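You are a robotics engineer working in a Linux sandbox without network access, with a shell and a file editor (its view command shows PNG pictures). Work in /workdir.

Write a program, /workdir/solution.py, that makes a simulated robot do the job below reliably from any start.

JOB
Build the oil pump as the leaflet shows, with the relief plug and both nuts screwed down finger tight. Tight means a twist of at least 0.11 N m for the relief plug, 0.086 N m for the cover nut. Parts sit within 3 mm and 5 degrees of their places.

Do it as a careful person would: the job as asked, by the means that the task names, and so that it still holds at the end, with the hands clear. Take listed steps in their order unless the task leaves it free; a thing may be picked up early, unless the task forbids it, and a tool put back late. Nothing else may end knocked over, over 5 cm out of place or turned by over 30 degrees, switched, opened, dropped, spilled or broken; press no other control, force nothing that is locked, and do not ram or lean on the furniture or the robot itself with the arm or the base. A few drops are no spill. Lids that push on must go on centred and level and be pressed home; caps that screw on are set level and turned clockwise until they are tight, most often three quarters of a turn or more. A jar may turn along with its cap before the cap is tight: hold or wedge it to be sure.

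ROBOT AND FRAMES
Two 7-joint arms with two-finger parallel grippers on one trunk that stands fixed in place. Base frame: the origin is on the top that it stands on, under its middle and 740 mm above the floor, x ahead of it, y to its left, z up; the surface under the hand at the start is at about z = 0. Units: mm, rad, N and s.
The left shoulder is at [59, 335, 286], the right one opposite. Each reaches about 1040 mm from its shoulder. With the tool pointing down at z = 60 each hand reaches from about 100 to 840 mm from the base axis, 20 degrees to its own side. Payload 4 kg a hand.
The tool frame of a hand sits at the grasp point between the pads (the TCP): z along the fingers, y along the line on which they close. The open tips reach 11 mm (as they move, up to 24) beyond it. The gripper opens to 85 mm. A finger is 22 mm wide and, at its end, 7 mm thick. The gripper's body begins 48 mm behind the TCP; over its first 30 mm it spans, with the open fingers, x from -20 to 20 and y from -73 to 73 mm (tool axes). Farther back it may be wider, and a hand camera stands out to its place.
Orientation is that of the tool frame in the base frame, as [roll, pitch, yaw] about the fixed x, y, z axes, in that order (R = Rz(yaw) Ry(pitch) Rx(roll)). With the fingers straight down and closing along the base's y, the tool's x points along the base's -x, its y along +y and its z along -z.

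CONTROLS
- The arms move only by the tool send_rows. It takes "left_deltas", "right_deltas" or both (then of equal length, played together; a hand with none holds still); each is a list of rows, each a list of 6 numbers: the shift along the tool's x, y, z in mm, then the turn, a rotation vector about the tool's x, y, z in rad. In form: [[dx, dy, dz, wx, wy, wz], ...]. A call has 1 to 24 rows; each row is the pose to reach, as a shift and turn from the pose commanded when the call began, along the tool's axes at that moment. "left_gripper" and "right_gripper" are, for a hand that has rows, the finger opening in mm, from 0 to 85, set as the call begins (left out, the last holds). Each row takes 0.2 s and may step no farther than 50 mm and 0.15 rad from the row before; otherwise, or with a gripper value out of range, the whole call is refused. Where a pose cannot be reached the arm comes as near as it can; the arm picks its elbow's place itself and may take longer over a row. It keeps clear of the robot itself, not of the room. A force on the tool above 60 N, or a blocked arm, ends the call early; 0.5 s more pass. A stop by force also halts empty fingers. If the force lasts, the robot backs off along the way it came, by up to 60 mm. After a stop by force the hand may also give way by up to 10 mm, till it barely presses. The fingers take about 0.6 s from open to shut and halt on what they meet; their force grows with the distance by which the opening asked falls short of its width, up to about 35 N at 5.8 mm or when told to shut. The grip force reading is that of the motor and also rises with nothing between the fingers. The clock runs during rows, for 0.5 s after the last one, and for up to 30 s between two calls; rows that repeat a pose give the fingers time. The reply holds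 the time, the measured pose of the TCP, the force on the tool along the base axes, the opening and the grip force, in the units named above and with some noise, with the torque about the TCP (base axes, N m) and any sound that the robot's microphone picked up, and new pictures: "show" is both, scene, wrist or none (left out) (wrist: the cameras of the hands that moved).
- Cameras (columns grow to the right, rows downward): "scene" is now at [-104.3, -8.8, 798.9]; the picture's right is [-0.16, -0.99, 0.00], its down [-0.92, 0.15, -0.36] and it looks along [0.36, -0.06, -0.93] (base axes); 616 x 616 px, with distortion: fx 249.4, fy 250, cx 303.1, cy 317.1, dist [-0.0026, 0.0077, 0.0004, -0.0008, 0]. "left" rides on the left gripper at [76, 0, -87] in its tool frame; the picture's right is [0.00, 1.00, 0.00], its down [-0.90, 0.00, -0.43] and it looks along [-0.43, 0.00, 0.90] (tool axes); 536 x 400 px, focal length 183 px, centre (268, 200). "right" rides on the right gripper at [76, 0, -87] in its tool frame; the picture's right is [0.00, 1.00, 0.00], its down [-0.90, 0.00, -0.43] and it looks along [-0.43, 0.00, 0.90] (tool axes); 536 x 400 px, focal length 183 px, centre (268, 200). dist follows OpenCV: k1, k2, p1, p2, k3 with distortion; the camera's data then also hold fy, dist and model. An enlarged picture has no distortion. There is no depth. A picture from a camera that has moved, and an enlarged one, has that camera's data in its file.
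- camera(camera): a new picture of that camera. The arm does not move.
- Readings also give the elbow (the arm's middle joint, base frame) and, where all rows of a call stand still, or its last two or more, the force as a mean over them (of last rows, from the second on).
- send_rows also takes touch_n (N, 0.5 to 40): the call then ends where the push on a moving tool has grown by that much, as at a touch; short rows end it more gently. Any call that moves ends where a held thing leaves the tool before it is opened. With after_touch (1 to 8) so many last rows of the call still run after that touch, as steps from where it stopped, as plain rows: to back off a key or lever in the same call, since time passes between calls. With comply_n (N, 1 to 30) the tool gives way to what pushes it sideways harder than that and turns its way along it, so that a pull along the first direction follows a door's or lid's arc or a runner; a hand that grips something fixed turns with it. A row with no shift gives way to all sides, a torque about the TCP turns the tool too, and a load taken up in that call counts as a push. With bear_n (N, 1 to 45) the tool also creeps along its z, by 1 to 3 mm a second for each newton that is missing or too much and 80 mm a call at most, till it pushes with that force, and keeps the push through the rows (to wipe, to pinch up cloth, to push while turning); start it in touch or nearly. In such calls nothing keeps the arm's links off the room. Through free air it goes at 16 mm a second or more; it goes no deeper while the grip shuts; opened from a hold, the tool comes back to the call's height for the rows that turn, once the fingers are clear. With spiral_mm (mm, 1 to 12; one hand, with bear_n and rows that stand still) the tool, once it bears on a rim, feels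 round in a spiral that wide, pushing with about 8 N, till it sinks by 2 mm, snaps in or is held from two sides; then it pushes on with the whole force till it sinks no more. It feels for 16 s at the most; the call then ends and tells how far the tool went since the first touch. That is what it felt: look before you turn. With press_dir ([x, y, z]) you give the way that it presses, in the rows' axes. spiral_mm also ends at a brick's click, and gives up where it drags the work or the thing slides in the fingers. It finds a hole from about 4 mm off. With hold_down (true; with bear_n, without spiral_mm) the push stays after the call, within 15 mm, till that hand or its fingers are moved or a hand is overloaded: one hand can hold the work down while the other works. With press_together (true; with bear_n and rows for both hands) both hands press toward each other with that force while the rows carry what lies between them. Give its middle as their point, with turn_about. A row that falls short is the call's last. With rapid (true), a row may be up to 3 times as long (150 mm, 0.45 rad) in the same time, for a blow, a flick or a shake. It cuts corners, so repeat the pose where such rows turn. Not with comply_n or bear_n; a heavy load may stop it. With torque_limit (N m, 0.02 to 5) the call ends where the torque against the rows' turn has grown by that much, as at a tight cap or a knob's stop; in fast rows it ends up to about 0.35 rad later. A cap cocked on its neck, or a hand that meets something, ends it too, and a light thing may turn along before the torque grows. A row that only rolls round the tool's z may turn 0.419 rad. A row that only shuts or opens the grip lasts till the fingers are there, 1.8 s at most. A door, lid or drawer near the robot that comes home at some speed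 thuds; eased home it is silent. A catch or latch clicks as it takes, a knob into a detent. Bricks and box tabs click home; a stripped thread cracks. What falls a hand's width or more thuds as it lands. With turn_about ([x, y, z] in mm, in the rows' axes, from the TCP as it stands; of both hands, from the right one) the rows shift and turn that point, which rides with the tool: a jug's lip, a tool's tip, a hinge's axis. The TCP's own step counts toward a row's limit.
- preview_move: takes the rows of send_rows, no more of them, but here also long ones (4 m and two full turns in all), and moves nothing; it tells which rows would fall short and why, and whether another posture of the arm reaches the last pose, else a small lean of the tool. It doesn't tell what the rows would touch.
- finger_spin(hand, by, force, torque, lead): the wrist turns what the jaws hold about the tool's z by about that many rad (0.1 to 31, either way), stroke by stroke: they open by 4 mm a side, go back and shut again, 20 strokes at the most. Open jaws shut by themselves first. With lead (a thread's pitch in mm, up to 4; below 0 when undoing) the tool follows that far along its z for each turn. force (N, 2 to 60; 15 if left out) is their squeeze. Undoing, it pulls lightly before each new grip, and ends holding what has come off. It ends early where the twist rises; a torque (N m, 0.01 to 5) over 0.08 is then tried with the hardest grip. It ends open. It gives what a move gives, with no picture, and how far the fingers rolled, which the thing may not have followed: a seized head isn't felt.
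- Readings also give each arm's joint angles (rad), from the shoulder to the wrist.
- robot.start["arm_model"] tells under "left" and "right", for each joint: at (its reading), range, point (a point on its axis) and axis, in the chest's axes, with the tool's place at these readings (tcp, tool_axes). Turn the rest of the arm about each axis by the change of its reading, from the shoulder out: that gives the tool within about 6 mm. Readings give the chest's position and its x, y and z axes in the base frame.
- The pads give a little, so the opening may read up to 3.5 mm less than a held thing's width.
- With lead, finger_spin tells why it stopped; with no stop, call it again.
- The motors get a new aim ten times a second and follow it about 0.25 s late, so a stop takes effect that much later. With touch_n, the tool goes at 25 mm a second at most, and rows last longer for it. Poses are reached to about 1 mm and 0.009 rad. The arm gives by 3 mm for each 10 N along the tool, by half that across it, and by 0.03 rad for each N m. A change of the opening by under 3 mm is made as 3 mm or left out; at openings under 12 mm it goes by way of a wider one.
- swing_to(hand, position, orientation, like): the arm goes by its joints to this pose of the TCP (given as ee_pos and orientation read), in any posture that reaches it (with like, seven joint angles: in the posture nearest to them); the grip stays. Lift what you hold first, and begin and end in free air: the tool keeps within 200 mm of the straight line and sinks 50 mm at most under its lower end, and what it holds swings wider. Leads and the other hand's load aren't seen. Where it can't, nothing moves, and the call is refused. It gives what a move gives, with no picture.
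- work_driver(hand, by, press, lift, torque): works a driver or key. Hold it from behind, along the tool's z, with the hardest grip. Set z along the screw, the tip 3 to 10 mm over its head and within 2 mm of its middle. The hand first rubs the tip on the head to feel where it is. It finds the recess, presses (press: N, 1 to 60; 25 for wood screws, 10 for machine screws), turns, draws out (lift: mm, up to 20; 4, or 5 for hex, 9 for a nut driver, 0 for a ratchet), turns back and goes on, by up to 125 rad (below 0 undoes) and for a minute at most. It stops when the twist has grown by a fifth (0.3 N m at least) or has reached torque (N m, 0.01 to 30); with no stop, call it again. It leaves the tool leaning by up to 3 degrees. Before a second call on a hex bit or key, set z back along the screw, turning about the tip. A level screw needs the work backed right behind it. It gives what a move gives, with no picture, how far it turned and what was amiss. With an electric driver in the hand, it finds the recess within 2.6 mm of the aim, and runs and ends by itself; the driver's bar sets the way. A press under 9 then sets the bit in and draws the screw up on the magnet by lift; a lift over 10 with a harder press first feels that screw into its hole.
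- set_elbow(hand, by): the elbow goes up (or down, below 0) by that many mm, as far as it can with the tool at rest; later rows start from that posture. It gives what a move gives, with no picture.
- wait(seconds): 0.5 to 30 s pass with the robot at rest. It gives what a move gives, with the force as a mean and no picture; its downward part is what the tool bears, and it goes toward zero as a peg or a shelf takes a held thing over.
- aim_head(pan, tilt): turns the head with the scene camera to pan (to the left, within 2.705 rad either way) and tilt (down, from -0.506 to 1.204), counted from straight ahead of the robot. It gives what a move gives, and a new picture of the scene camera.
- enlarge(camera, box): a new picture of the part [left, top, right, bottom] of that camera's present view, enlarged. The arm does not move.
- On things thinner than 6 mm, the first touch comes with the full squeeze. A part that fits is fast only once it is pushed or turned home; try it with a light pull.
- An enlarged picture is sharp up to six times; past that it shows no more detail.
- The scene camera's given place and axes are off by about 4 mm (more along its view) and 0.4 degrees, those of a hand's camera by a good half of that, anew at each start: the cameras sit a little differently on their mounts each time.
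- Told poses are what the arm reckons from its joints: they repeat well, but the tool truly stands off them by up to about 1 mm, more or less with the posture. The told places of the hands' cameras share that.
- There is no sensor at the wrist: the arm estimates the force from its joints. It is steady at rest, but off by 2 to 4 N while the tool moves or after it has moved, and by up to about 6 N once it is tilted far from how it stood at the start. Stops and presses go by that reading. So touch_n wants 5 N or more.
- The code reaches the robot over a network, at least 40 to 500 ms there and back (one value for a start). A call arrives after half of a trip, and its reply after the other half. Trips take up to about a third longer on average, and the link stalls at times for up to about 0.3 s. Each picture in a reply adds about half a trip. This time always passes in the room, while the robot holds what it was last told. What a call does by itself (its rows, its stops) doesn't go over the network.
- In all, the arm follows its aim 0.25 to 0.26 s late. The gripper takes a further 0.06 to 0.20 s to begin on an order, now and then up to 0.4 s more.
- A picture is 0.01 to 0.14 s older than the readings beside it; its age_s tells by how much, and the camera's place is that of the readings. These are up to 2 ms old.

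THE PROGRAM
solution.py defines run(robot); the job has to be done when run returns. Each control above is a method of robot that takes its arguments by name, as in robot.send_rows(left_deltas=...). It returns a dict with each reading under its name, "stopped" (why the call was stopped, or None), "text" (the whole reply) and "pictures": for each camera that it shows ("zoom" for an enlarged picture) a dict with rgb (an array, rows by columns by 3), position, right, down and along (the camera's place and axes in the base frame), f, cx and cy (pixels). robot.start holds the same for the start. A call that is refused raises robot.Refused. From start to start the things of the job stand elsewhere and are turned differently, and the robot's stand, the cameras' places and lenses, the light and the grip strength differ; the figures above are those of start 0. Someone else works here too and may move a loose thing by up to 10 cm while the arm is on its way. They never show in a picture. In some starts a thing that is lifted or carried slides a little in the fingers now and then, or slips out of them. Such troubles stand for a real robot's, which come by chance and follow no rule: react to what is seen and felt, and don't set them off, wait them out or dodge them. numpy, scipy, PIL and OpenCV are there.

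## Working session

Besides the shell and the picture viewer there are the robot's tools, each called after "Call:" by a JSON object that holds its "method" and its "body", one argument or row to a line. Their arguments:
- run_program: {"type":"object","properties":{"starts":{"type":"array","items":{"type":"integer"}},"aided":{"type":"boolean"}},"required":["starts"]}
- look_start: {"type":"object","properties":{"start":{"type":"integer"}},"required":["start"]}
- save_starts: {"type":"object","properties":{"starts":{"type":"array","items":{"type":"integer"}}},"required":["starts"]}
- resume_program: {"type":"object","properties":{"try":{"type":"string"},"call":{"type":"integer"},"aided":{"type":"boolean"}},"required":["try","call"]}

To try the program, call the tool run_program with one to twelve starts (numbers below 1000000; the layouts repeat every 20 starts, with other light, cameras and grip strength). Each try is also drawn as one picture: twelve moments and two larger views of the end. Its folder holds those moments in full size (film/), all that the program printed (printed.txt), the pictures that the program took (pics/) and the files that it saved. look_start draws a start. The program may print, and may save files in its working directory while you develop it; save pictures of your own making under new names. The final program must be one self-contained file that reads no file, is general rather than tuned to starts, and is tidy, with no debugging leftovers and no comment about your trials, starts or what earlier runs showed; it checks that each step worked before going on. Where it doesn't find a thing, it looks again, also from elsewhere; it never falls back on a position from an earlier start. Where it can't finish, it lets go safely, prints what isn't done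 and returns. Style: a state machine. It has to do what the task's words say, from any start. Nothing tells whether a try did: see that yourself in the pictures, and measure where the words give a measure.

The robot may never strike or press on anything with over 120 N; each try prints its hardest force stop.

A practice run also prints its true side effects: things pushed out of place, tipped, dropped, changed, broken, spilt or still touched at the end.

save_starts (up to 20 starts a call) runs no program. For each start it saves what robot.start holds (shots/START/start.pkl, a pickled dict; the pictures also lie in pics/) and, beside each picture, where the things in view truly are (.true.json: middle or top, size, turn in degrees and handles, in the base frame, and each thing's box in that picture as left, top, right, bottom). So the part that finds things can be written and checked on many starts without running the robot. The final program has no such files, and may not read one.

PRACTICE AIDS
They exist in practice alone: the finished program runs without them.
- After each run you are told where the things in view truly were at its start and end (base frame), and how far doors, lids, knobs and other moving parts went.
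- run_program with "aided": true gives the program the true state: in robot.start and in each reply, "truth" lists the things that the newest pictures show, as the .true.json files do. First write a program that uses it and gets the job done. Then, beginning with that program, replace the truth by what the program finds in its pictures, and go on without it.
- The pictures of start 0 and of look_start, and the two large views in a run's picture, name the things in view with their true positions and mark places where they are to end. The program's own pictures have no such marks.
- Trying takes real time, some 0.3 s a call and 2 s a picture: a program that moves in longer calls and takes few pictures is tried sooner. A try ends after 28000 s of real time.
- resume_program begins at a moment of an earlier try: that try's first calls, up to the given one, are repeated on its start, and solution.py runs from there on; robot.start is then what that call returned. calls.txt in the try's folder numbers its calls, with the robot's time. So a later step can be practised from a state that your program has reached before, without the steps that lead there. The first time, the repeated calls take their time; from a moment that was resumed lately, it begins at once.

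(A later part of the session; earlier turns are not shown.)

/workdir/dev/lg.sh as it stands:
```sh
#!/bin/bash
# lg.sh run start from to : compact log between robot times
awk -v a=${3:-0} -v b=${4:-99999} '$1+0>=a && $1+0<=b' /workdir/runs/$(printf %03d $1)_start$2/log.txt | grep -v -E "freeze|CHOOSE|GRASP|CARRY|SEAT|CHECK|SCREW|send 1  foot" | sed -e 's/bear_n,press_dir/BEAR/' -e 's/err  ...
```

Call:
{"method": "run_program", "body": {
  "starts": [165,175,176,160,161,164,166,167,168,177,179,169]
}}

```text
start 165: the program ran to its end; ended at 1367 s after 463 calls; force stops 0; side effects: none; picture: runs/047_start165/film.png
truly, at the start (base frame, mm): drive gear middle [194.0, 212.0, 43.0], turned 122.0 degrees; idler gear middle [449.0, 31.0, 13.0], turned -117.0 degrees; relief plunger middle [175.0, -175.0, 10.0], turned -55.0 degrees; relief spring middle [228.0, 107.0, 6.0], turned 89.0 degrees; pump cover middle [570.0, 285.0, 14.0], turned 57.0 degrees; relief plug middle [218.0, 5.0, 11.0], turned -88.0 degrees; cover nut middle [295.0, -52.0, 18.0], turned 135.0 degrees; cover nut middle [361.0, -70.0, 8.0], turned -8.0 degrees; oil filter middle [680.0, 430.0, 55.0], turned -90.0 degrees; engine oil bottle middle [670.0, 550.0, 112.0], turned -82.0 degrees; relief valve holder middle [295.0, -185.0, 11.0], turned -90.0 degrees; leaflet middle [610.0, -99.0, 133.0], turned -92.0 degrees; pump gear holder middle [295.0, 245.0, 13.0], turned -90.0 degrees
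truly, at the end (base frame, mm): drive gear middle [300.0, 47.0, 61.0], turned 108.0 degrees; idler gear middle [300.0, 13.0, 45.0], turned -52.0 degrees; pump cover middle [300.0, 31.0, 71.0], turned -90.0 degrees; relief plug middle [366.0, 30.0, 82.0], turned 31.0 degrees; cover nut middle [324.0, -22.0, 71.0], turned 141.0 degrees; cover nut middle [276.0, 82.0, 71.0], turned -9.0 degrees
The pump is built.
clock 1367 views 103 real 1930

start 175: the program ran to its end; ended at 1446 s after 513 calls; force stops 0; side effects: none; picture: runs/047_start175/film.png
truly, at the start (base frame, mm): drive gear middle [348.0, 113.0, 55.0], turned 140.0 degrees; idler gear middle [193.0, 271.0, 13.0], turned -149.0 degrees; relief plunger middle [214.0, 15.0, 10.0], turned -145.0 degrees; relief spring middle [273.0, -27.0, 28.0], turned -60.0 degrees; pump cover middle [544.0, 296.0, 14.0], turned 162.0 degrees; relief plug middle [508.0, -169.0, 11.0], turned -99.0 degrees; cover nut middle [437.0, -227.0, 18.0], turned 86.0 degrees; cover nut middle [360.0, 5.0, 18.0], turned 161.0 degrees; pump gear holder middle [295.0, 245.0, 13.0], turned -90.0 degrees; oil filter middle [680.0, 430.0, 55.0], turned -90.0 degrees; leaflet middle [627.0, -119.0, 133.0], turned -90.0 degrees; engine oil bottle middle [670.0, 550.0, 112.0], turned -82.0 degrees; relief valve holder middle [408.0, -216.0, 11.0], turned -70.0 degrees
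truly, at the end (base frame, mm): drive gear middle [300.0, 47.0, 61.0], turned 137.0 degrees; pump cover middle [300.0, 30.0, 71.0], turned -90.0 degrees; relief plug middle [366.0, 30.0, 82.0], turned -30.0 degrees; cover nut middle [324.0, -22.0, 71.0], turned -114.0 degrees; cover nut middle [276.0, 82.0, 71.0], turned -115.0 degrees
Trouble: there is no way to take the cover nut as it lies
The pump is built.
clock 1446 views 122 real 2113

start 176: the program ran to its end; ended at 1055 s after 332 calls; force stops 0; side effects: none; picture: runs/047_start176/film.png
truly, at the start (base frame, mm): drive gear middle [227.0, 210.0, 43.0], turned -17.0 degrees; idler gear middle [447.0, 163.0, 13.0], turned 107.0 degrees; relief plunger middle [351.0, -4.0, 10.0], turned 133.0 degrees; relief spring middle [382.0, -228.0, 16.0], turned -163.0 degrees; pump cover middle [517.0, 304.0, 14.0], turned -153.0 degrees; relief plug middle [226.0, -160.0, 11.0], turned -77.0 degrees; cover nut middle [140.0, -93.0, 16.0], turned -94.0 degrees; cover nut middle [222.0, 156.0, 6.0], turned 8.0 degrees; leaflet middle [595.0, -70.0, 133.0], turned -92.0 degrees; pump gear holder middle [295.0, 345.0, 13.0], turned -90.0 degrees; relief valve holder middle [184.0, -67.0, 11.0], turned -67.0 degrees; oil filter middle [680.0, 530.0, 55.0], turned -90.0 degrees
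truly, at the end (base frame, mm): drive gear middle [300.0, 147.0, 61.0], turned -21.0 degrees; idler gear middle [300.0, 113.0, 45.0], turned 111.0 degrees; relief plunger middle [366.0, 130.0, 28.0], turned 135.0 degrees; pump cover middle [300.0, 129.0, 71.0], turned -90.0 degrees; relief plug middle [366.0, 130.0, 82.0], turned 30.0 degrees; cover nut middle [324.0, 78.0, 71.0], turned -71.0 degrees; cover nut middle [276.0, 182.0, 71.0], turned -11.0 degrees
The pump is built.
clock 1054 views 74 real 1611

start 160: the program ran to its end; ended at 1266 s after 392 calls; force stops 0; side effects: none; picture: runs/047_start160/film.png
truly, at the start (base frame, mm): drive gear middle [188.0, 187.0, 43.0], turned -170.0 degrees; idler gear middle [290.0, 37.0, 13.0], turned 164.0 degrees; relief plunger middle [183.0, -181.0, 10.0], turned -166.0 degrees; relief spring middle [440.0, -20.0, 16.0], turned 156.0 degrees; pump cover middle [540.0, 78.0, 14.0], turned 136.0 degrees; relief plug middle [375.0, -215.0, 11.0], turned -99.0 degrees; cover nut middle [165.0, 30.0, 6.0], turned -73.0 degrees; cover nut middle [376.0, -382.0, 6.0], turned -76.0 degrees; pump gear holder middle [272.0, 141.0, 13.0], turned -77.0 degrees; leaflet middle [581.0, -255.0, 133.0], turned -89.0 degrees; relief valve holder middle [295.0, -285.0, 11.0], turned -90.0 degrees; oil filter middle [680.0, 330.0, 55.0], turned -90.0 degrees; engine oil bottle middle [670.0, 450.0, 112.0], turned -82.0 degrees
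truly, at the end (base frame, mm): drive gear middle [300.0, -53.0, 61.0], turned 166.0 degrees; idler gear middle [300.0, -87.0, 45.0], turned 140.0 degrees; relief plunger middle [366.0, -70.0, 28.0], turned -146.0 degrees; relief spring middle [366.0, -71.0, 54.0], turned 163.0 degrees; pump cover middle [300.0, -70.0, 71.0], turned -90.0 degrees; relief plug middle [366.0, -70.0, 82.0], turned -89.0 degrees; cover nut middle [324.0, -122.0, 71.0], turned -72.0 degrees; cover nut middle [276.0, -18.0, 71.0], turned -39.0 degrees
Trouble: the relief spring is not home
The pump is built.
clock 1266 views 99 real 1771

start 161: the program ran to its end; ended at 1305 s after 441 calls; force stops 0; side effects: none; picture: runs/047_start161/film.png
truly, at the start (base frame, mm): drive gear middle [188.0, 139.0, 43.0], turned -167.0 degrees; idler gear middle [257.0, 270.0, 13.0], turned 82.0 degrees; relief plunger middle [193.0, -364.0, 10.0], turned 67.0 degrees; relief spring middle [230.0, -210.0, 16.0], turned 49.0 degrees; pump cover middle [427.0, 234.0, 14.0], turned -90.0 degrees; relief plug middle [413.0, -75.0, 11.0], turned 134.0 degrees; cover nut middle [321.0, -270.0, 16.0], turned -61.0 degrees; cover nut middle [389.0, -209.0, 6.0], turned 160.0 degrees; relief valve holder middle [326.0, -330.0, 11.0], turned -95.0 degrees; pump gear holder middle [295.0, 145.0, 13.0], turned -90.0 degrees; leaflet middle [610.0, -227.0, 133.0], turned -93.0 degrees; oil filter middle [680.0, 330.0, 55.0], turned -90.0 degrees
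truly, at the end (base frame, mm): drive gear middle [300.0, -53.0, 61.0], turned 165.0 degrees; idler gear middle [300.0, -87.0, 45.0], turned 69.0 degrees; relief spring middle [366.0, -70.0, 54.0], turned 65.0 degrees; pump cover middle [301.0, -70.0, 71.0], turned -90.0 degrees; relief plug middle [366.0, -70.0, 82.0], turned 166.0 degrees; cover nut middle [276.0, -18.0, 71.0], turned -41.0 degrees; cover nut middle [324.0, -122.0, 71.0], turned 156.0 degrees
Trouble: the fingers did not close on the relief plug
Trouble: the right hand was stopped on its way: stopped in row 4 (right hand): the held thing left the tool; the commanded pose is now the measured one
Trouble: the left hand was stopped on its way: stopped in row 8 (left hand): the held thing left the tool; the commanded pose is now the measured one
The pump is built.
clock 1305 views 100 real 1909

start 164: the program ran to its end; ended at 1218 s after 389 calls; force stops 0; side effects: none; picture: runs/047_start164/film.png
truly, at the start (base frame, mm): drive gear middle [448.0, -99.0, 43.0], turned 0.0 degrees; idler gear middle [275.0, 331.0, 19.0], turned 156.0 degrees; relief plunger middle [184.0, 101.0, 10.0], turned 138.0 degrees; relief spring middle [345.0, -283.0, 16.0], turned -109.0 degrees; pump cover middle [523.0, 270.0, 14.0], turned -96.0 degrees; relief plug middle [396.0, -89.0, 11.0], turned -35.0 degrees; cover nut middle [288.0, -216.0, 16.0], turned -145.0 degrees; cover nut middle [321.0, 100.0, 18.0], turned -167.0 degrees; pump gear holder middle [304.0, 252.0, 13.0], turned -120.0 degrees; leaflet middle [599.0, -117.0, 133.0], turned -90.0 degrees; oil filter middle [680.0, 430.0, 55.0], turned -90.0 degrees; relief valve holder middle [241.0, -192.0, 11.0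], turned -90.0 degrees; engine oil bottle middle [670.0, 550.0, 112.0], turned -82.0 degrees
truly, at the end (base frame, mm): drive gear middle [300.0, 47.0, 61.0], turned 30.0 degrees; idler gear middle [300.0, 13.0, 45.0], turned 130.0 degrees; pump cover middle [300.0, 30.0, 71.0], turned -90.0 degrees; relief plug middle [366.0, 30.0, 82.0], turned -14.0 degrees; cover nut middle [324.0, -22.0, 71.0], turned -128.0 degrees; cover nut middle [276.0, 82.0, 71.0], turned 171.0 degrees
The pump is built.
clock 1218 views 92 real 1823

start 166: the program ran to its end; ended at 1375 s after 383 calls; force stops 0; side effects: none; picture: runs/047_start166/film.png
truly, at the start (base frame, mm): drive gear middle [330.0, 391.0, 43.0], turned -72.0 degrees; idler gear middle [395.0, 358.0, 13.0], turned 90.0 degrees; relief plunger middle [124.0, 72.0, 10.0], turned -37.0 degrees; relief spring middle [107.0, 186.0, 16.0], turned -52.0 degrees; pump cover middle [387.0, 231.0, 14.0], turned -61.0 degrees; relief plug middle [273.0, -147.0, 11.0], turned 70.0 degrees; cover nut middle [157.0, -210.0, 6.0], turned -74.0 degrees; leaflet middle [430.0, -88.0, 133.0], turned -83.0 degrees; oil filter middle [580.0, 530.0, 55.0], turned -90.0 degrees; engine oil bottle middle [570.0, 650.0, 112.0], turned -82.0 degrees; pump gear holder middle [195.0, 345.0, 13.0], turned -90.0 degrees; relief valve holder middle [167.0, -68.0, 11.0], turned -83.0 degrees
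truly, at the end (base frame, mm): drive gear middle [200.0, 147.0, 61.0], turned -136.0 degrees; idler gear middle [200.0, 113.0, 45.0], turned 45.0 degrees; pump cover middle [200.0, 131.0, 71.0], turned -90.0 degrees; relief plug middle [266.0, 130.0, 82.0], turned 91.0 degrees; cover nut middle [224.0, 78.0, 71.0], turned -54.0 degrees; cover nut middle [176.0, 182.0, 71.0], turned -131.0 degrees
The pump is built.
clock 1375 views 89 real 1919

start 167: the program ran to its end; ended at 1093 s after 346 calls; force stops 0; side effects: none; picture: runs/047_start167/film.png
truly, at the start (base frame, mm): drive gear middle [217.0, 110.0, 43.0], turned 5.0 degrees; idler gear middle [362.0, 189.0, 25.0], turned -113.0 degrees; relief plunger middle [449.0, 215.0, 10.0], turned -114.0 degrees; relief spring middle [150.0, 231.0, 16.0], turned 38.0 degrees; pump cover middle [541.0, 350.0, 14.0], turned -178.0 degrees; relief plug middle [217.0, 46.0, 11.0], turned 148.0 degrees; cover nut middle [232.0, -195.0, 6.0], turned 147.0 degrees; cover nut middle [398.0, -4.0, 6.0], turned -141.0 degrees; oil filter middle [680.0, 530.0, 55.0], turned -90.0 degrees; leaflet middle [587.0, -80.0, 133.0], turned -82.0 degrees; engine oil bottle middle [670.0, 650.0, 112.0], turned -82.0 degrees; relief valve holder middle [295.0, -85.0, 11.0], turned -90.0 degrees; pump gear holder middle [295.0, 345.0, 13.0], turned -90.0 degrees
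truly, at the end (base frame, mm): drive gear middle [300.0, 147.0, 61.0], turned 0.0 degrees; idler gear middle [300.0, 113.0, 45.0], turned -89.0 degrees; relief plunger middle [366.0, 130.0, 28.0], turned -111.0 degrees; pump cover middle [300.0, 130.0, 71.0], turned -90.0 degrees; relief plug middle [366.0, 130.0, 82.0], turned 136.0 degrees; cover nut middle [276.0, 182.0, 71.0], turned 171.0 degrees
The pump is built.
clock 1093 views 76 real 1682

start 168: the program ran to its end; ended at 1073 s after 340 calls; force stops 0; side effects: none; picture: runs/047_start168/film.png
truly, at the start (base frame, mm): drive gear middle [172.0, 167.0, 43.0], turned 22.0 degrees; idler gear middle [241.0, 344.0, 23.0], turned 3.0 degrees; relief plunger middle [431.0, 46.0, 10.0], turned -13.0 degrees; relief spring middle [247.0, 145.0, 16.0], turned 69.0 degrees; pump cover middle [558.0, 195.0, 14.0], turned -154.0 degrees; relief plug middle [297.0, -290.0, 11.0], turned 95.0 degrees; cover nut middle [402.0, -276.0, 6.0], turned -126.0 degrees; cover nut middle [385.0, -225.0, 6.0], turned -75.0 degrees; relief valve holder middle [295.0, -185.0, 11.0], turned -90.0 degrees; leaflet middle [605.0, -199.0, 133.0], turned -95.0 degrees; pump gear holder middle [213.0, 270.0, 13.0], turned -69.0 degrees
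truly, at the end (base frame, mm): drive gear middle [300.0, 47.0, 61.0], turned 0.0 degrees; idler gear middle [300.0, 13.0, 45.0], turned -19.0 degrees; relief plunger middle [366.0, 30.0, 28.0], turned -3.0 degrees; relief spring middle [366.0, 30.0, 54.0], turned 44.0 degrees; pump cover middle [301.0, 30.0, 71.0], turned -90.0 degrees; relief plug middle [366.0, 30.0, 82.0], turned -165.0 degrees; cover nut middle [276.0, 82.0, 71.0], turned -87.0 degrees; cover nut middle [324.0, -22.0, 71.0], turned -85.0 degrees
Trouble: the left hand was stopped on its way: left hand out of reach, approached as far as the arm can
The pump is built.
clock 1073 views 77 real 1640

start 177: the program ran to its end; ended at 1378 s after 455 calls; force stops 0; side effects: none; picture: runs/047_start177/film.png
truly, at the start (base frame, mm): drive gear middle [169.0, 140.0, 43.0], turned -29.0 degrees; idler gear middle [288.0, 480.0, 13.0], turned 42.0 degrees; relief plunger middle [448.0, 70.0, 10.0], turned 119.0 degrees; relief spring middle [439.0, -94.0, 16.0], turned -53.0 degrees; pump cover middle [489.0, 374.0, 14.0], turned 42.0 degrees; relief plug middle [460.0, 147.0, 11.0], turned 45.0 degrees; cover nut middle [226.0, -199.0, 6.0], turned 54.0 degrees; cover nut middle [359.0, 199.0, 18.0], turned 157.0 degrees; leaflet middle [604.0, -15.0, 133.0], turned -92.0 degrees; relief valve holder middle [295.0, -85.0, 11.0], turned -90.0 degrees; oil filter middle [680.0, 530.0, 55.0], turned -90.0 degrees; pump gear holder middle [295.0, 345.0, 13.0], turned -90.0 degrees; engine oil bottle middle [670.0, 650.0, 112.0], turned -82.0 degrees
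truly, at the end (base frame, mm): drive gear middle [300.0, 147.0, 61.0], turned -8.0 degrees; idler gear middle [300.0, 113.0, 45.0], turned -44.0 degrees; relief plunger middle [366.0, 130.0, 28.0], turned 128.0 degrees; relief spring middle [366.0, 129.0, 54.0], turned -12.0 degrees; pump cover middle [299.0, 130.0, 71.0], turned -90.0 degrees; relief plug middle [366.0, 130.0, 82.0], turned 31.0 degrees; cover nut middle [324.0, 78.0, 71.0], turned 63.0 degrees; cover nut middle [276.0, 182.0, 71.0], turned -26.0 degrees
Trouble: the pump cover is not where it was
Trouble: the left hand was stopped on its way: stopped in row 9 (left hand): the held thing left the tool; the commanded pose is now the measured one
Trouble: the left hand was stopped on its way: stopped in row 11 (left hand): the held thing left the tool; the commanded pose is now the measured one
Trouble: the left hand was stopped on its way: stopped in row 1 (left hand): the held thing left the tool; the commanded pose is now the measured one
The pump is built.
clock 1378 views 106 real 1927

start 179: the program ran to its end; ended at 1254 s after 365 calls; force stops 0; side effects: none; picture: runs/047_start179/film.png
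truly, at the start (base frame, mm): drive gear middle [299.0, 281.0, 43.0], turned -134.0 degrees; idler gear middle [115.0, 188.0, 23.0], turned -39.0 degrees; relief plunger middle [403.0, -323.0, 10.0], turned -171.0 degrees; relief spring middle [463.0, 9.0, 16.0], turned -10.0 degrees; pump cover middle [460.0, 183.0, 14.0], turned 103.0 degrees; relief plug middle [342.0, -20.0, 23.0], turned -177.0 degrees; cover nut middle [426.0, -209.0, 6.0], turned 23.0 degrees; cover nut middle [191.0, -98.0, 6.0], turned 25.0 degrees; leaflet middle [609.0, -224.0, 133.0], turned -93.0 degrees; relief valve holder middle [295.0, -285.0, 11.0], turned -90.0 degrees; oil filter middle [680.0, 330.0, 55.0], turned -90.0 degrees; pump gear holder middle [159.0, 132.0, 13.0], turned -78.0 degrees; engine oil bottle middle [670.0, 450.0, 112.0], turned -82.0 degrees
truly, at the end (base frame, mm): drive gear middle [300.0, -53.0, 61.0], turned -158.0 degrees; relief plunger middle [366.0, -70.0, 28.0], turned -101.0 degrees; relief spring middle [365.0, -70.0, 54.0], turned -7.0 degrees; pump cover middle [300.0, -70.0, 71.0], turned -89.0 degrees; relief plug middle [366.0, -70.0, 82.0], turned -165.0 degrees; cover nut middle [324.0, -122.0, 71.0], turned 33.0 degrees; cover nut middle [276.0, -18.0, 71.0], turned 33.0 degrees
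The pump is built.
clock 1254 views 80 real 1796

start 169: the program ran to its end; ended at 1541 s after 470 calls; force stops 0; side effects: none; picture: runs/047_start169/film.png
truly, at the start (base frame, mm): drive gear middle [334.0, 230.0, 43.0], turned 134.0 degrees; idler gear middle [380.0, 400.0, 13.0], turned -82.0 degrees; relief plunger middle [76.0, 44.0, 10.0], turned -158.0 degrees; relief spring middle [315.0, 120.0, 16.0], turned 11.0 degrees; pump cover middle [351.0, 531.0, 14.0], turned 111.0 degrees; relief plug middle [266.0, 176.0, 23.0], turned 68.0 degrees; cover nut middle [100.0, 199.0, 8.0], turned 114.0 degrees; cover nut middle [284.0, -79.0, 6.0], turned -172.0 degrees; leaflet middle [496.0, 120.0, 133.0], turned -93.0 degrees; oil filter middle [580.0, 630.0, 55.0], turned -90.0 degrees; engine oil bottle middle [570.0, 750.0, 112.0], turned -82.0 degrees; relief valve holder middle [195.0, 15.0, 11.0], turned -90.0 degrees; pump gear holder middle [195.0, 445.0, 13.0], turned -90.0 degrees; copper grease can middle [570.0, 980.0, 108.0], turned -105.0 degrees
truly, at the end (base frame, mm): drive gear middle [200.0, 247.0, 61.0], turned 124.0 degrees; idler gear middle [200.0, 213.0, 45.0], turned -142.0 degrees; pump cover middle [200.0, 229.0, 71.0], turned -90.0 degrees; relief plug middle [266.0, 230.0, 82.0], turned 75.0 degrees; cover nut middle [176.0, 282.0, 71.0], turned 63.0 degrees; pump gear holder middle [195.0, 445.0, 13.0], turned -90.0 degrees
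Trouble: the left hand was stopped on its way: stopped in row 7 (left hand): the held thing left the tool; the commanded pose is now the measured one
Trouble: the relief plug is not home
Trouble: there is no way to take the cover nut as it lies
The pump is built.
clock 1540 views 109 real 2172
```

View /workdir/runs/047_start169/film.png

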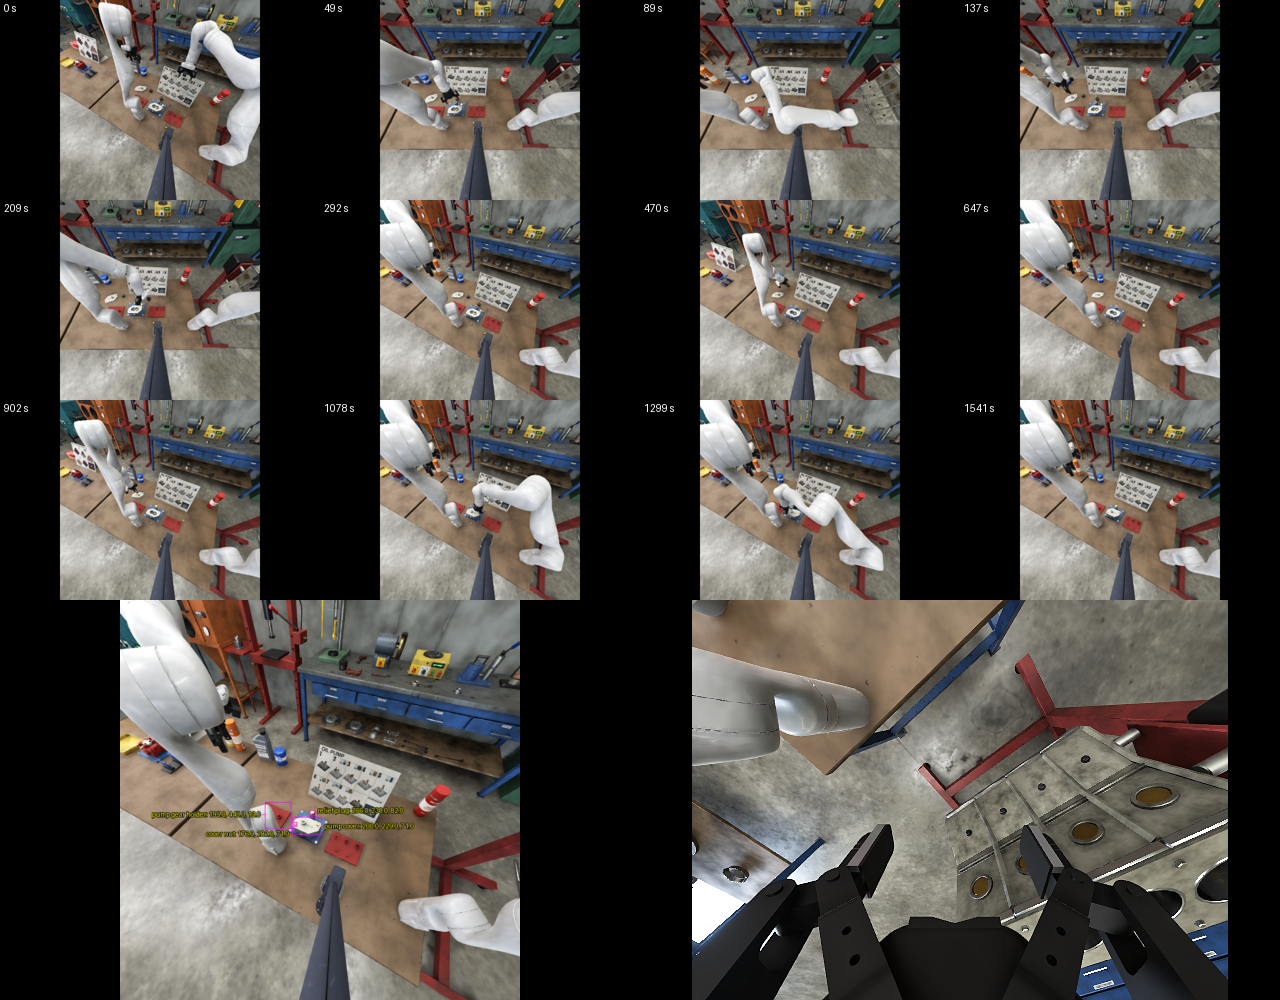

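```bash
cd /workdir && for s in 165 175 176 160 161 164 166 167 168 177 179 169; do echo "== $s"; grep -E "in seat" runs/047_start$s/log.txt | sed -e 's/  */ /g' -e 's/turn.*colour//' | awk '{printf "%s q%s [%s %s %s %s %s] | ", $1,$5,$6,$7,$8,$9,$10}' | sed -e 's/\[\[/[/g' | cut -c1-420; echo; done
```

```text
== 165
317.7 q0.65 [ 0.41 -0.33 -0.14] 1.00] | 353.8 q0.73 [-0.22 -0.09 -0.31] 1.00 ] | 397.8 q0.79 [-0.87 -0.55 -2.78] 1.00 ] | 501.3 q0.82 [-0.27 -0.75 -1.53] 1.00 ] | 761.2 q0.83 [ 0.04 -0.02 -0.58] 0.96] | 819.6 q0.78 [-0.87 -0.66 -0.17] 1.00 ] | 1091.2 q0.83 [ 0.12 -0.12 0.46] 1.00] | 1354.4 q0.82 [-0.63 0.03 0.08] 1.00 ] | 

== 175
361.0 q0.75 [ 0.06 0.33 -0.28] 1.00] | 395.6 q0.74 [-0.28 0.05 -0.28] 1.00 ] | 427.4 q0.82 [-0.26 -0.25 -2.08] 1.00 ] | 459.1 q0.82 [ 0.29 0.04 -0.82] 1.00] | 742.0 q0.88 [-0.24 -0.2 -1.23] 1.00 ] | 779.4 q0.82 [-0.61 -0.05 -0.28] 1.00 ] | 1095.2 q0.87 [-0.13 0.09 -0.42] 1.00 ] | 1439.8 q0.84 [-0.08 0.25 -0.19] 0.90 ] | 

== 176
288.3 q0.73 [-0.32 0.15 -0.8 ] 1.00] | 324.1 q0.70 [ 0.23 0.2 -0.13] 1.00] | 355.9 q0.80 [-0.03 0.31 -0.51] 1.00 ] | 387.7 q0.80 [ 0.74 -0.15 -0.32] 1.00] | 555.8 q0.78 [-0.6 -0.68 -0.88] 1.00 ] | 594.9 q0.80 [-0.65 -0.57 -1.46] 1.00 ] | 812.1 q0.86 [-0.71 -0.79 -0.48] 1.00 ] | 1043.2 q0.81 [ 0.07 0.03 -0.3 ]] | 

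== 160
368.5 q0.71 [-0.25 -0.07 -0.5 ] 1.00] | 409.7 q0.69 [-0.23 -0.21 -0.57] 1.00 ] | 497.6 q0.80 [0.28 0.65 1.06] 1.00 ] | 533.1 q0.52 [-0.18 -0.07 7.66] 0.98 ] | 563.0 q0.53 [-0.18 0.01 8.05] 0.98 ] | 729.8 q0.84 [0.56 1.01 1.55] 1.00 ] | 778.9 q0.82 [0.26 1.44 1.36] 1.00 ] | 1015.7 q0.85 [0.08 1.09 1.39] 1.00 ] | 1255.7 q0.82 [-0.3 0.25 0.08] 1.00 ] | 

== 161
326.1 q0.66 [ 0.03 0.22 -0.31] 1.00] | 363.9 q0.72 [-0.24 0.37 -0.59] 1.00 ] | 450.3 q0.83 [-0.19 -0.12 -2.67] 1.00 ] | 493.9 q0.72 [-0.05 0.19 -0.17] 1.00 ] | 704.6 q0.80 [ 0.02 0.08 -1.03] 1.00] | 786.5 q0.81 [0.01 0.66 0.01] 1.00 ] | 1009.6 q0.88 [ 0.13 -0.07 -0.32] 1.00] | 1295.2 q0.83 [ 0.18 0.01 -0.49] 1.00] | 

== 164
332.1 q0.68 [-0.18 -0.41 -0.46] 1.00 ] | 374.5 q0.78 [-0.13 -0.29 -0.9 ] 1.00] | 408.4 q0.81 [-0.65 0.09 -2.53] 1.00 ] | 440.2 q0.78 [-0.46 -0.31 -1.4 ] 1.00] | 599.4 q0.86 [-0.09 -0.19 -0.82] 1.00 ] | 649.1 q0.81 [-0.6 -0.43 -0.28] 1.00 ] | 935.0 q0.86 [-0.07 -0.23 0.38] 1.00 ] | 1208.3 q0.83 [-0.12 -0.32 -0.42] 1.00 ] | 

== 166
401.7 q0.69 [-0.41 0.55 0.63] 1.00 ] | 444.4 q0.65 [-0.17 -0.06 -0.37] 1.00 ] | 478.6 q0.82 [-0.64 -0.35 -1.3 ] 1.00] | 526.3 q0.81 [ 0.08 -0.31 -1.43] 1.00] | 730.2 q0.86 [ 0.13 0.18 -0.64] 0.97] | 775.2 q0.85 [-0.6 0.16 0.22] 1.00 ] | 1076.0 q0.81 [-0.08 0.13 -0.92] 0.89 ] | 1362.0 q0.74 [-0.11 -0.11 -0.81] 0.88 ] | 

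== 167
319.3 q0.73 [ 0.3 -0.31 -0.14] 1.00] | 357.6 q0.77 [ 0.55 -0.4 0.28] 1.00] | 394.2 q0.87 [ 0.51 -0.12 -0.2 ]] | 429.4 q0.82 [-0.44 0.19 -1.45] 1.00 ] | 594.2 q0.89 [ 0.09 0.05 -0.38] 0.96] | 640.5 q0.81 [-0.67 -0.77 -0.86] 1.00 ] | 861.1 q0.88 [0.05 0.04 0.15] 1.00 ] | 1081.9 q0.82 [0.08 0.09 0.33] 0.91 ] | 

== 168
286.9 q0.66 [ 0.57 -0.38 -0.46] 1.00] | 325.8 q0.74 [0.3 0.2 0.23] 1.00 ] | 354.5 q0.81 [ 0.06 -0.08 -1.18] 1.00] | 384.5 q0.82 [ 0.12 0.35 -1.58] 1.00] | 567.0 q0.88 [ 0.1 0. -0.1] 1.00] | 609.7 q0.85 [0.2 0.85 0.45] 1.00 ] | 832.3 q0.89 [ 0.01 -0.06 0.23] 1.00] | 1063.7 q0.79 [ 0.41 0.04 -0.3 ]] | 

== 177
361.8 q0.74 [-0.29 -0.18 -0.64] 1.00 ] | 409.6 q0.70 [-0.19 -0.11 -0.41] 1.00 ] | 441.2 q0.80 [-0.31 0.51 -0.99] 1.00 ] | 474.4 q0.81 [ 0.37 0.1 -1.07] 1.00] | 635.6 q0.87 [ 0.15 -0.09 -0.51] 1.00] | 720.8 q0.82 [-0.39 -0.5 -0.11] 1.00 ] | 954.1 q0.83 [-0.37 0.07 -0.43] 1.00 ] | 1371.4 q0.88 [-0.28 0.08 -0.44] 1.00 ] | 

== 179
361.7 q0.73 [0.21 0.37 0.46] 1.00 ] | 406.8 q0.77 [ 0.26 -0.07 0.27] 1.00] | 451.8 q0.78 [ 0.65 0.2 -1.44] 1.00] | 487.6 q0.82 [-0.14 -0.77 -0.81] 1.00 ] | 711.9 q0.89 [0.21 0.04 0.13] 1.00 ] | 760.6 q0.81 [-0.27 0.09 0.36] 1.00 ] | 996.7 q0.82 [-0.02 -0.57 0.35] 1.00 ] | 1244.3 q0.86 [-0.15 0.06 0.17] 1.00 ] | 

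== 169
388.1 q0.73 [ 0.13 -0.04 1. ]] | 427.4 q0.72 [0.27 0.18 0.48] 1.00 ] | 533.7 q0.85 [ 0.8 0.35 -0.61] 1.00] | 564.7 q0.77 [ 0.88 0.58 -0.39] 1.00] | 818.5 q0.85 [0.05 0.11 0.78] 1.00 ] | 872.9 q0.80 [0.25 0.27 0.13] 1.00 ] | 939.4 q0.79 [1.34 0.18 0.21] 1.00 ] | 1178.0 q0.84 [-0.04 -0.27 0.64] 1.00 ] | 1530.9 q0.87 [-0.34 -0.04 0.51] 1.00 ] | 
```

```bash
cd /workdir && python - <<'E'
import glob,cv2,numpy as np
ims=[]
for s in (167,169):
    fs=sorted(glob.glob(f'runs/047_start{s}/pics/*.png'))[-3:]
    print(fs)
    ims.append(np.hstack([cv2.resize(cv2.imread(f),(400,400)) for f in fs]))
cv2.imwrite('dev/v.png',np.vstack(ims))
E
dev/lg.sh 47 169 780 945 170; echo; dev/lg.sh 47 160 470 580 170;  grep -B6 -A6 "out of reach" runs/047_start168/log.txt | cut -c1-200 | head -30
```

```text
['runs/047_start167/pics/361_zoom.png', 'runs/047_start167/pics/388_zoom.png', 'runs/047_start167/pics/391_zoom.png']
['runs/047_start169/pics/490_zoom.png', 'runs/047_start169/pics/517_zoom.png', 'runs/047_start169/pics/521_zoom.png']
 806.4 spin (6.283185307179586, 1.5, 0.19) foot [5.98 83.02 76.47] tilt 1.00 w 0.00 4.19 2 the grip shut on nothing [-1.83 -0.86 -2.81 1.21 -0.28 1.1 -0.02] [125. -17. 56
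 818.5 in seat 88 0.85 [0.05 0.11 0.78] turn [-0.08 -0.06 37.85] colour 1.00
 818.5 plan right seat plug [266.54 230.21 82.78] t0 lean 0.10 w 22 36.00 tips 12.10
 829.6 hover 90 0.86 [-0.21 0.05 -0.22] [-0.12 0.3 -0.18]
 833.3 send 8 touch_n at [266.26 230.44 108.8 ] w 36.50 F [0.4 0.4 0.9] 
 834.6 send 1 at [266.26 230.14 108.9 ] w 22.00 F [0.1 -0.8 1.2] 
 836.2 send 4 foot [0.33 65.8 72.37] w 22.00 F [1.5 2.6 -9.1] 
 855.9 spin (6.283185307179586, 1.5, 0.19) foot [0.01 65.95 71.37] tilt 0.24 w 33.10 4.40 3 the twist at the wrist rose to the torque asked for [-1.47 -1.16 -1.85 1.17 -1
 872.9 in seat 91 0.80 [0.25 0.27 0.13] turn [-0.18 0.01 59.87] colour 1.00
 872.9 plan left seat cover [351.43 531.65 14. ] t0 lean 15.00 w 26 40.00 tips 10.32
 893.3 swing right [-2.14 0.57 -2.04 1.51 0.53 1.87 1.1 ] -> [-1.03 -0.07 -0.06 1.54 -0. 1.68 1.87] 6.30
 903.6 hover 93 0.76 [0.16 0.07 -0.09] [0.13 -0.37 -0.23]
 907.2 send 8 touch_n at [353.8 517.6 36.6] w 40.00 F [1. -0.7 1.7] 
 908.6 send 1 at [353.8 517.5 36.7] w 25.50 F [1.2 -0.9 2.1] 
 913.5 send 18 foot [-128.66 85.37 109.14] w 25.50 F [1. 0.7 -1.4] 
 917.9 send 18 foot [-0.45 0.91 111.92] w 25.50 F [0.6 0.9 -0.5] 
 917.9 in hand 94 0.88 0.73 shift [0.17 -0.24 -0.25] turn [0.01 0.47 -0.62]
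 917.9 pump 0.77 [0.01 -0.11 0. ] [0.05]
 920.5 send 3 foot [0.13 -0.06 106.46] w 25.50 F [1.1 0.1 -1. ] 
 925.7 send 22 BEAR foot [0.7 -0.17 57.45] w 25.50 F [-1. -0.9 11. ] 
 939.4 in seat 95 0.79 [1.34 0.18 0.21] turn [-0.22 -0.02 0.09] colour 1.00
 939.4 plan right seat nut [284.58 -79.66 6. ] t0 lean 0.00 w 13.10 27.10 tips 3.35

 471.3 send 3 foot [0.05 65.98 69.63] w 13.90 F [0.5 0.6 0.8] 
 473.6 send 7 BEAR foot [0.29 66.53 66.53] w 13.90 F [0. 2.5 8.9] 
 476.2 send 3 foot [1.28 66.59 69.93] w 13.90 F [1.4 0.4 -1.3] 
 478.6 send 7 BEAR foot [0.93 66.98 66.43] w 13.90 F [-2.3 3.2 8.8] 
 481.2 send 3 foot [-0.1 66.66 69.93] w 13.90 F [0.9 -0.2 0.1] 
 483.5 send 7 BEAR foot [0.19 66.48 66.63] w 13.90 F [-1.9 0.8 10.3] 
 497.6 in seat 67 0.80 [0.28 0.65 1.06] turn [0.11 0.19 0. ] colour 1.00
 497.6 plan left seat spring [439. -20.33 16. ] t0 lean 0.00 w 13 27.00 tips 20.00
 504.1 hover 71 0.89 [1.15 -0.58 0.04] [-0.4 -0.31 -0. ]
 508.1 send 8 touch_n at [439.2 -21.1 43.8] w 27.70 F [-0.7 0.9 1.7] 
 509.6 send 1 at [439.2 -21.2 44. ] w 12.90 F [-0.8 0.7 1.7] 
 513.8 send 13 foot [-0.15 65.55 86.23] w 12.90 F [0.2 0.8 2.1] 
 513.8 in hand 72 0.71 0.62 shift [-0.02 -0.04 -0.63] turn [-0.01 0.13 0. ]
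 513.8 pump 0.72 [0.45 -0.68 0. ] [-0.09]
 516.3 send 3 foot [1.4 66. 81.77] w 12.90 F [0.9 -0.8 -0.2] 
 519.6 send 12 BEAR foot [1.33 66.56 61.77] w 12.90 F [-2.5 3.2 10.4] 
 533.1 in seat 73 0.52 [-0.18 -0.07 7.66] turn [0.13 0.19 0. ] colour 0.98
 533.1 PUSH_HOME relief spring left
 537.6 send 8 at [365.2 -70.7 115.6] w 0.00 F [-0.1 0.6 0.5] 
 540.1 send 8 BEAR at [365.2 -70.3 104.6] w 0.00 F [-1. 1.2 10.4] 
 547.0 send 24 BEAR at [365.7 -71.1 104.4] w 0.00 F [-0.4 1.7 11.4] 
 551.5 send 12 BEAR at [365.7 -71.1 104.4] w 0.00 F [-3.2 2.7 24.3] 
 563.0 in seat 77 0.53 [-0.18 0.01 8.05] turn [0.3 0.17 0. ] colour 0.98
 563.0 plan left seat plug [374.24 -215.57 10.4 ] t0 lean 0.00 w 22 36.00 tips 12.10
 570.7 hover 81 0.72 [0.24 -0.24 0.16] [0.09 0.12 -0.36]
 574.6 send 8 touch_n at [374.7 -215.8 36.5] w 36.30 F [0.1 0.9 0.9] 
 576.2 send 1 at [374.7 -215.8 36.6] w 22.10 F [0.1 0.9 1. ] 
 378.2 CHECK relief spring right
 384.5   in seat 59 0.82 [ 0.12  0.35 -1.58] turn [ 0.08  0.04 -0.  ] colour 1.00
 384.5 CHOOSE relief plug right
 384.5   plan left seat plug [ 296.51 -290.69   10.4 ] t0 lean 0.00 w 22 36.00 tips 10.60
 384.5 GRASP relief plug right
 392.7    swing right [-1.08 -0.08 -0.09  1.54 -0.01  1.67  1.89] -> [-0.93 -0.08  0.04  1.54 -0.    1.68  1.87] 1.30
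 399.2    send 14  at [272.6 -25.2 226. ] err [ 266.56   -2.05 -146.14] [-0.02 -0.01 45.49] w 36.00 F [-1.3  3.2  3.4] left hand out of reach, approached as far as the arm can left hand out of reach, 
 399.2 TROUBLE grasp Trouble('the left hand was stopped on its way: left hand out of reach, approached as far as the arm can')
 399.2 RECOVER relief plug left
 404.7    swing left [-1.03 -0.07 -0.06  1.54  0.    1.68  1.87] -> [-1.03 -0.07 -0.06  1.53 -0.    1.68  1.87] 0.90
 404.7 CHOOSE relief plug None
 404.7   plan left seat plug [ 296.51 -290.69   10.4 ] t0 lean 0.00 w 22 36.00 tips 10.60
 404.7 GRASP relief plug None
 414.5   hover 61 0.83 [ 0.56  0.68 -0.14] [-0.25 -0.12  0.41]
```

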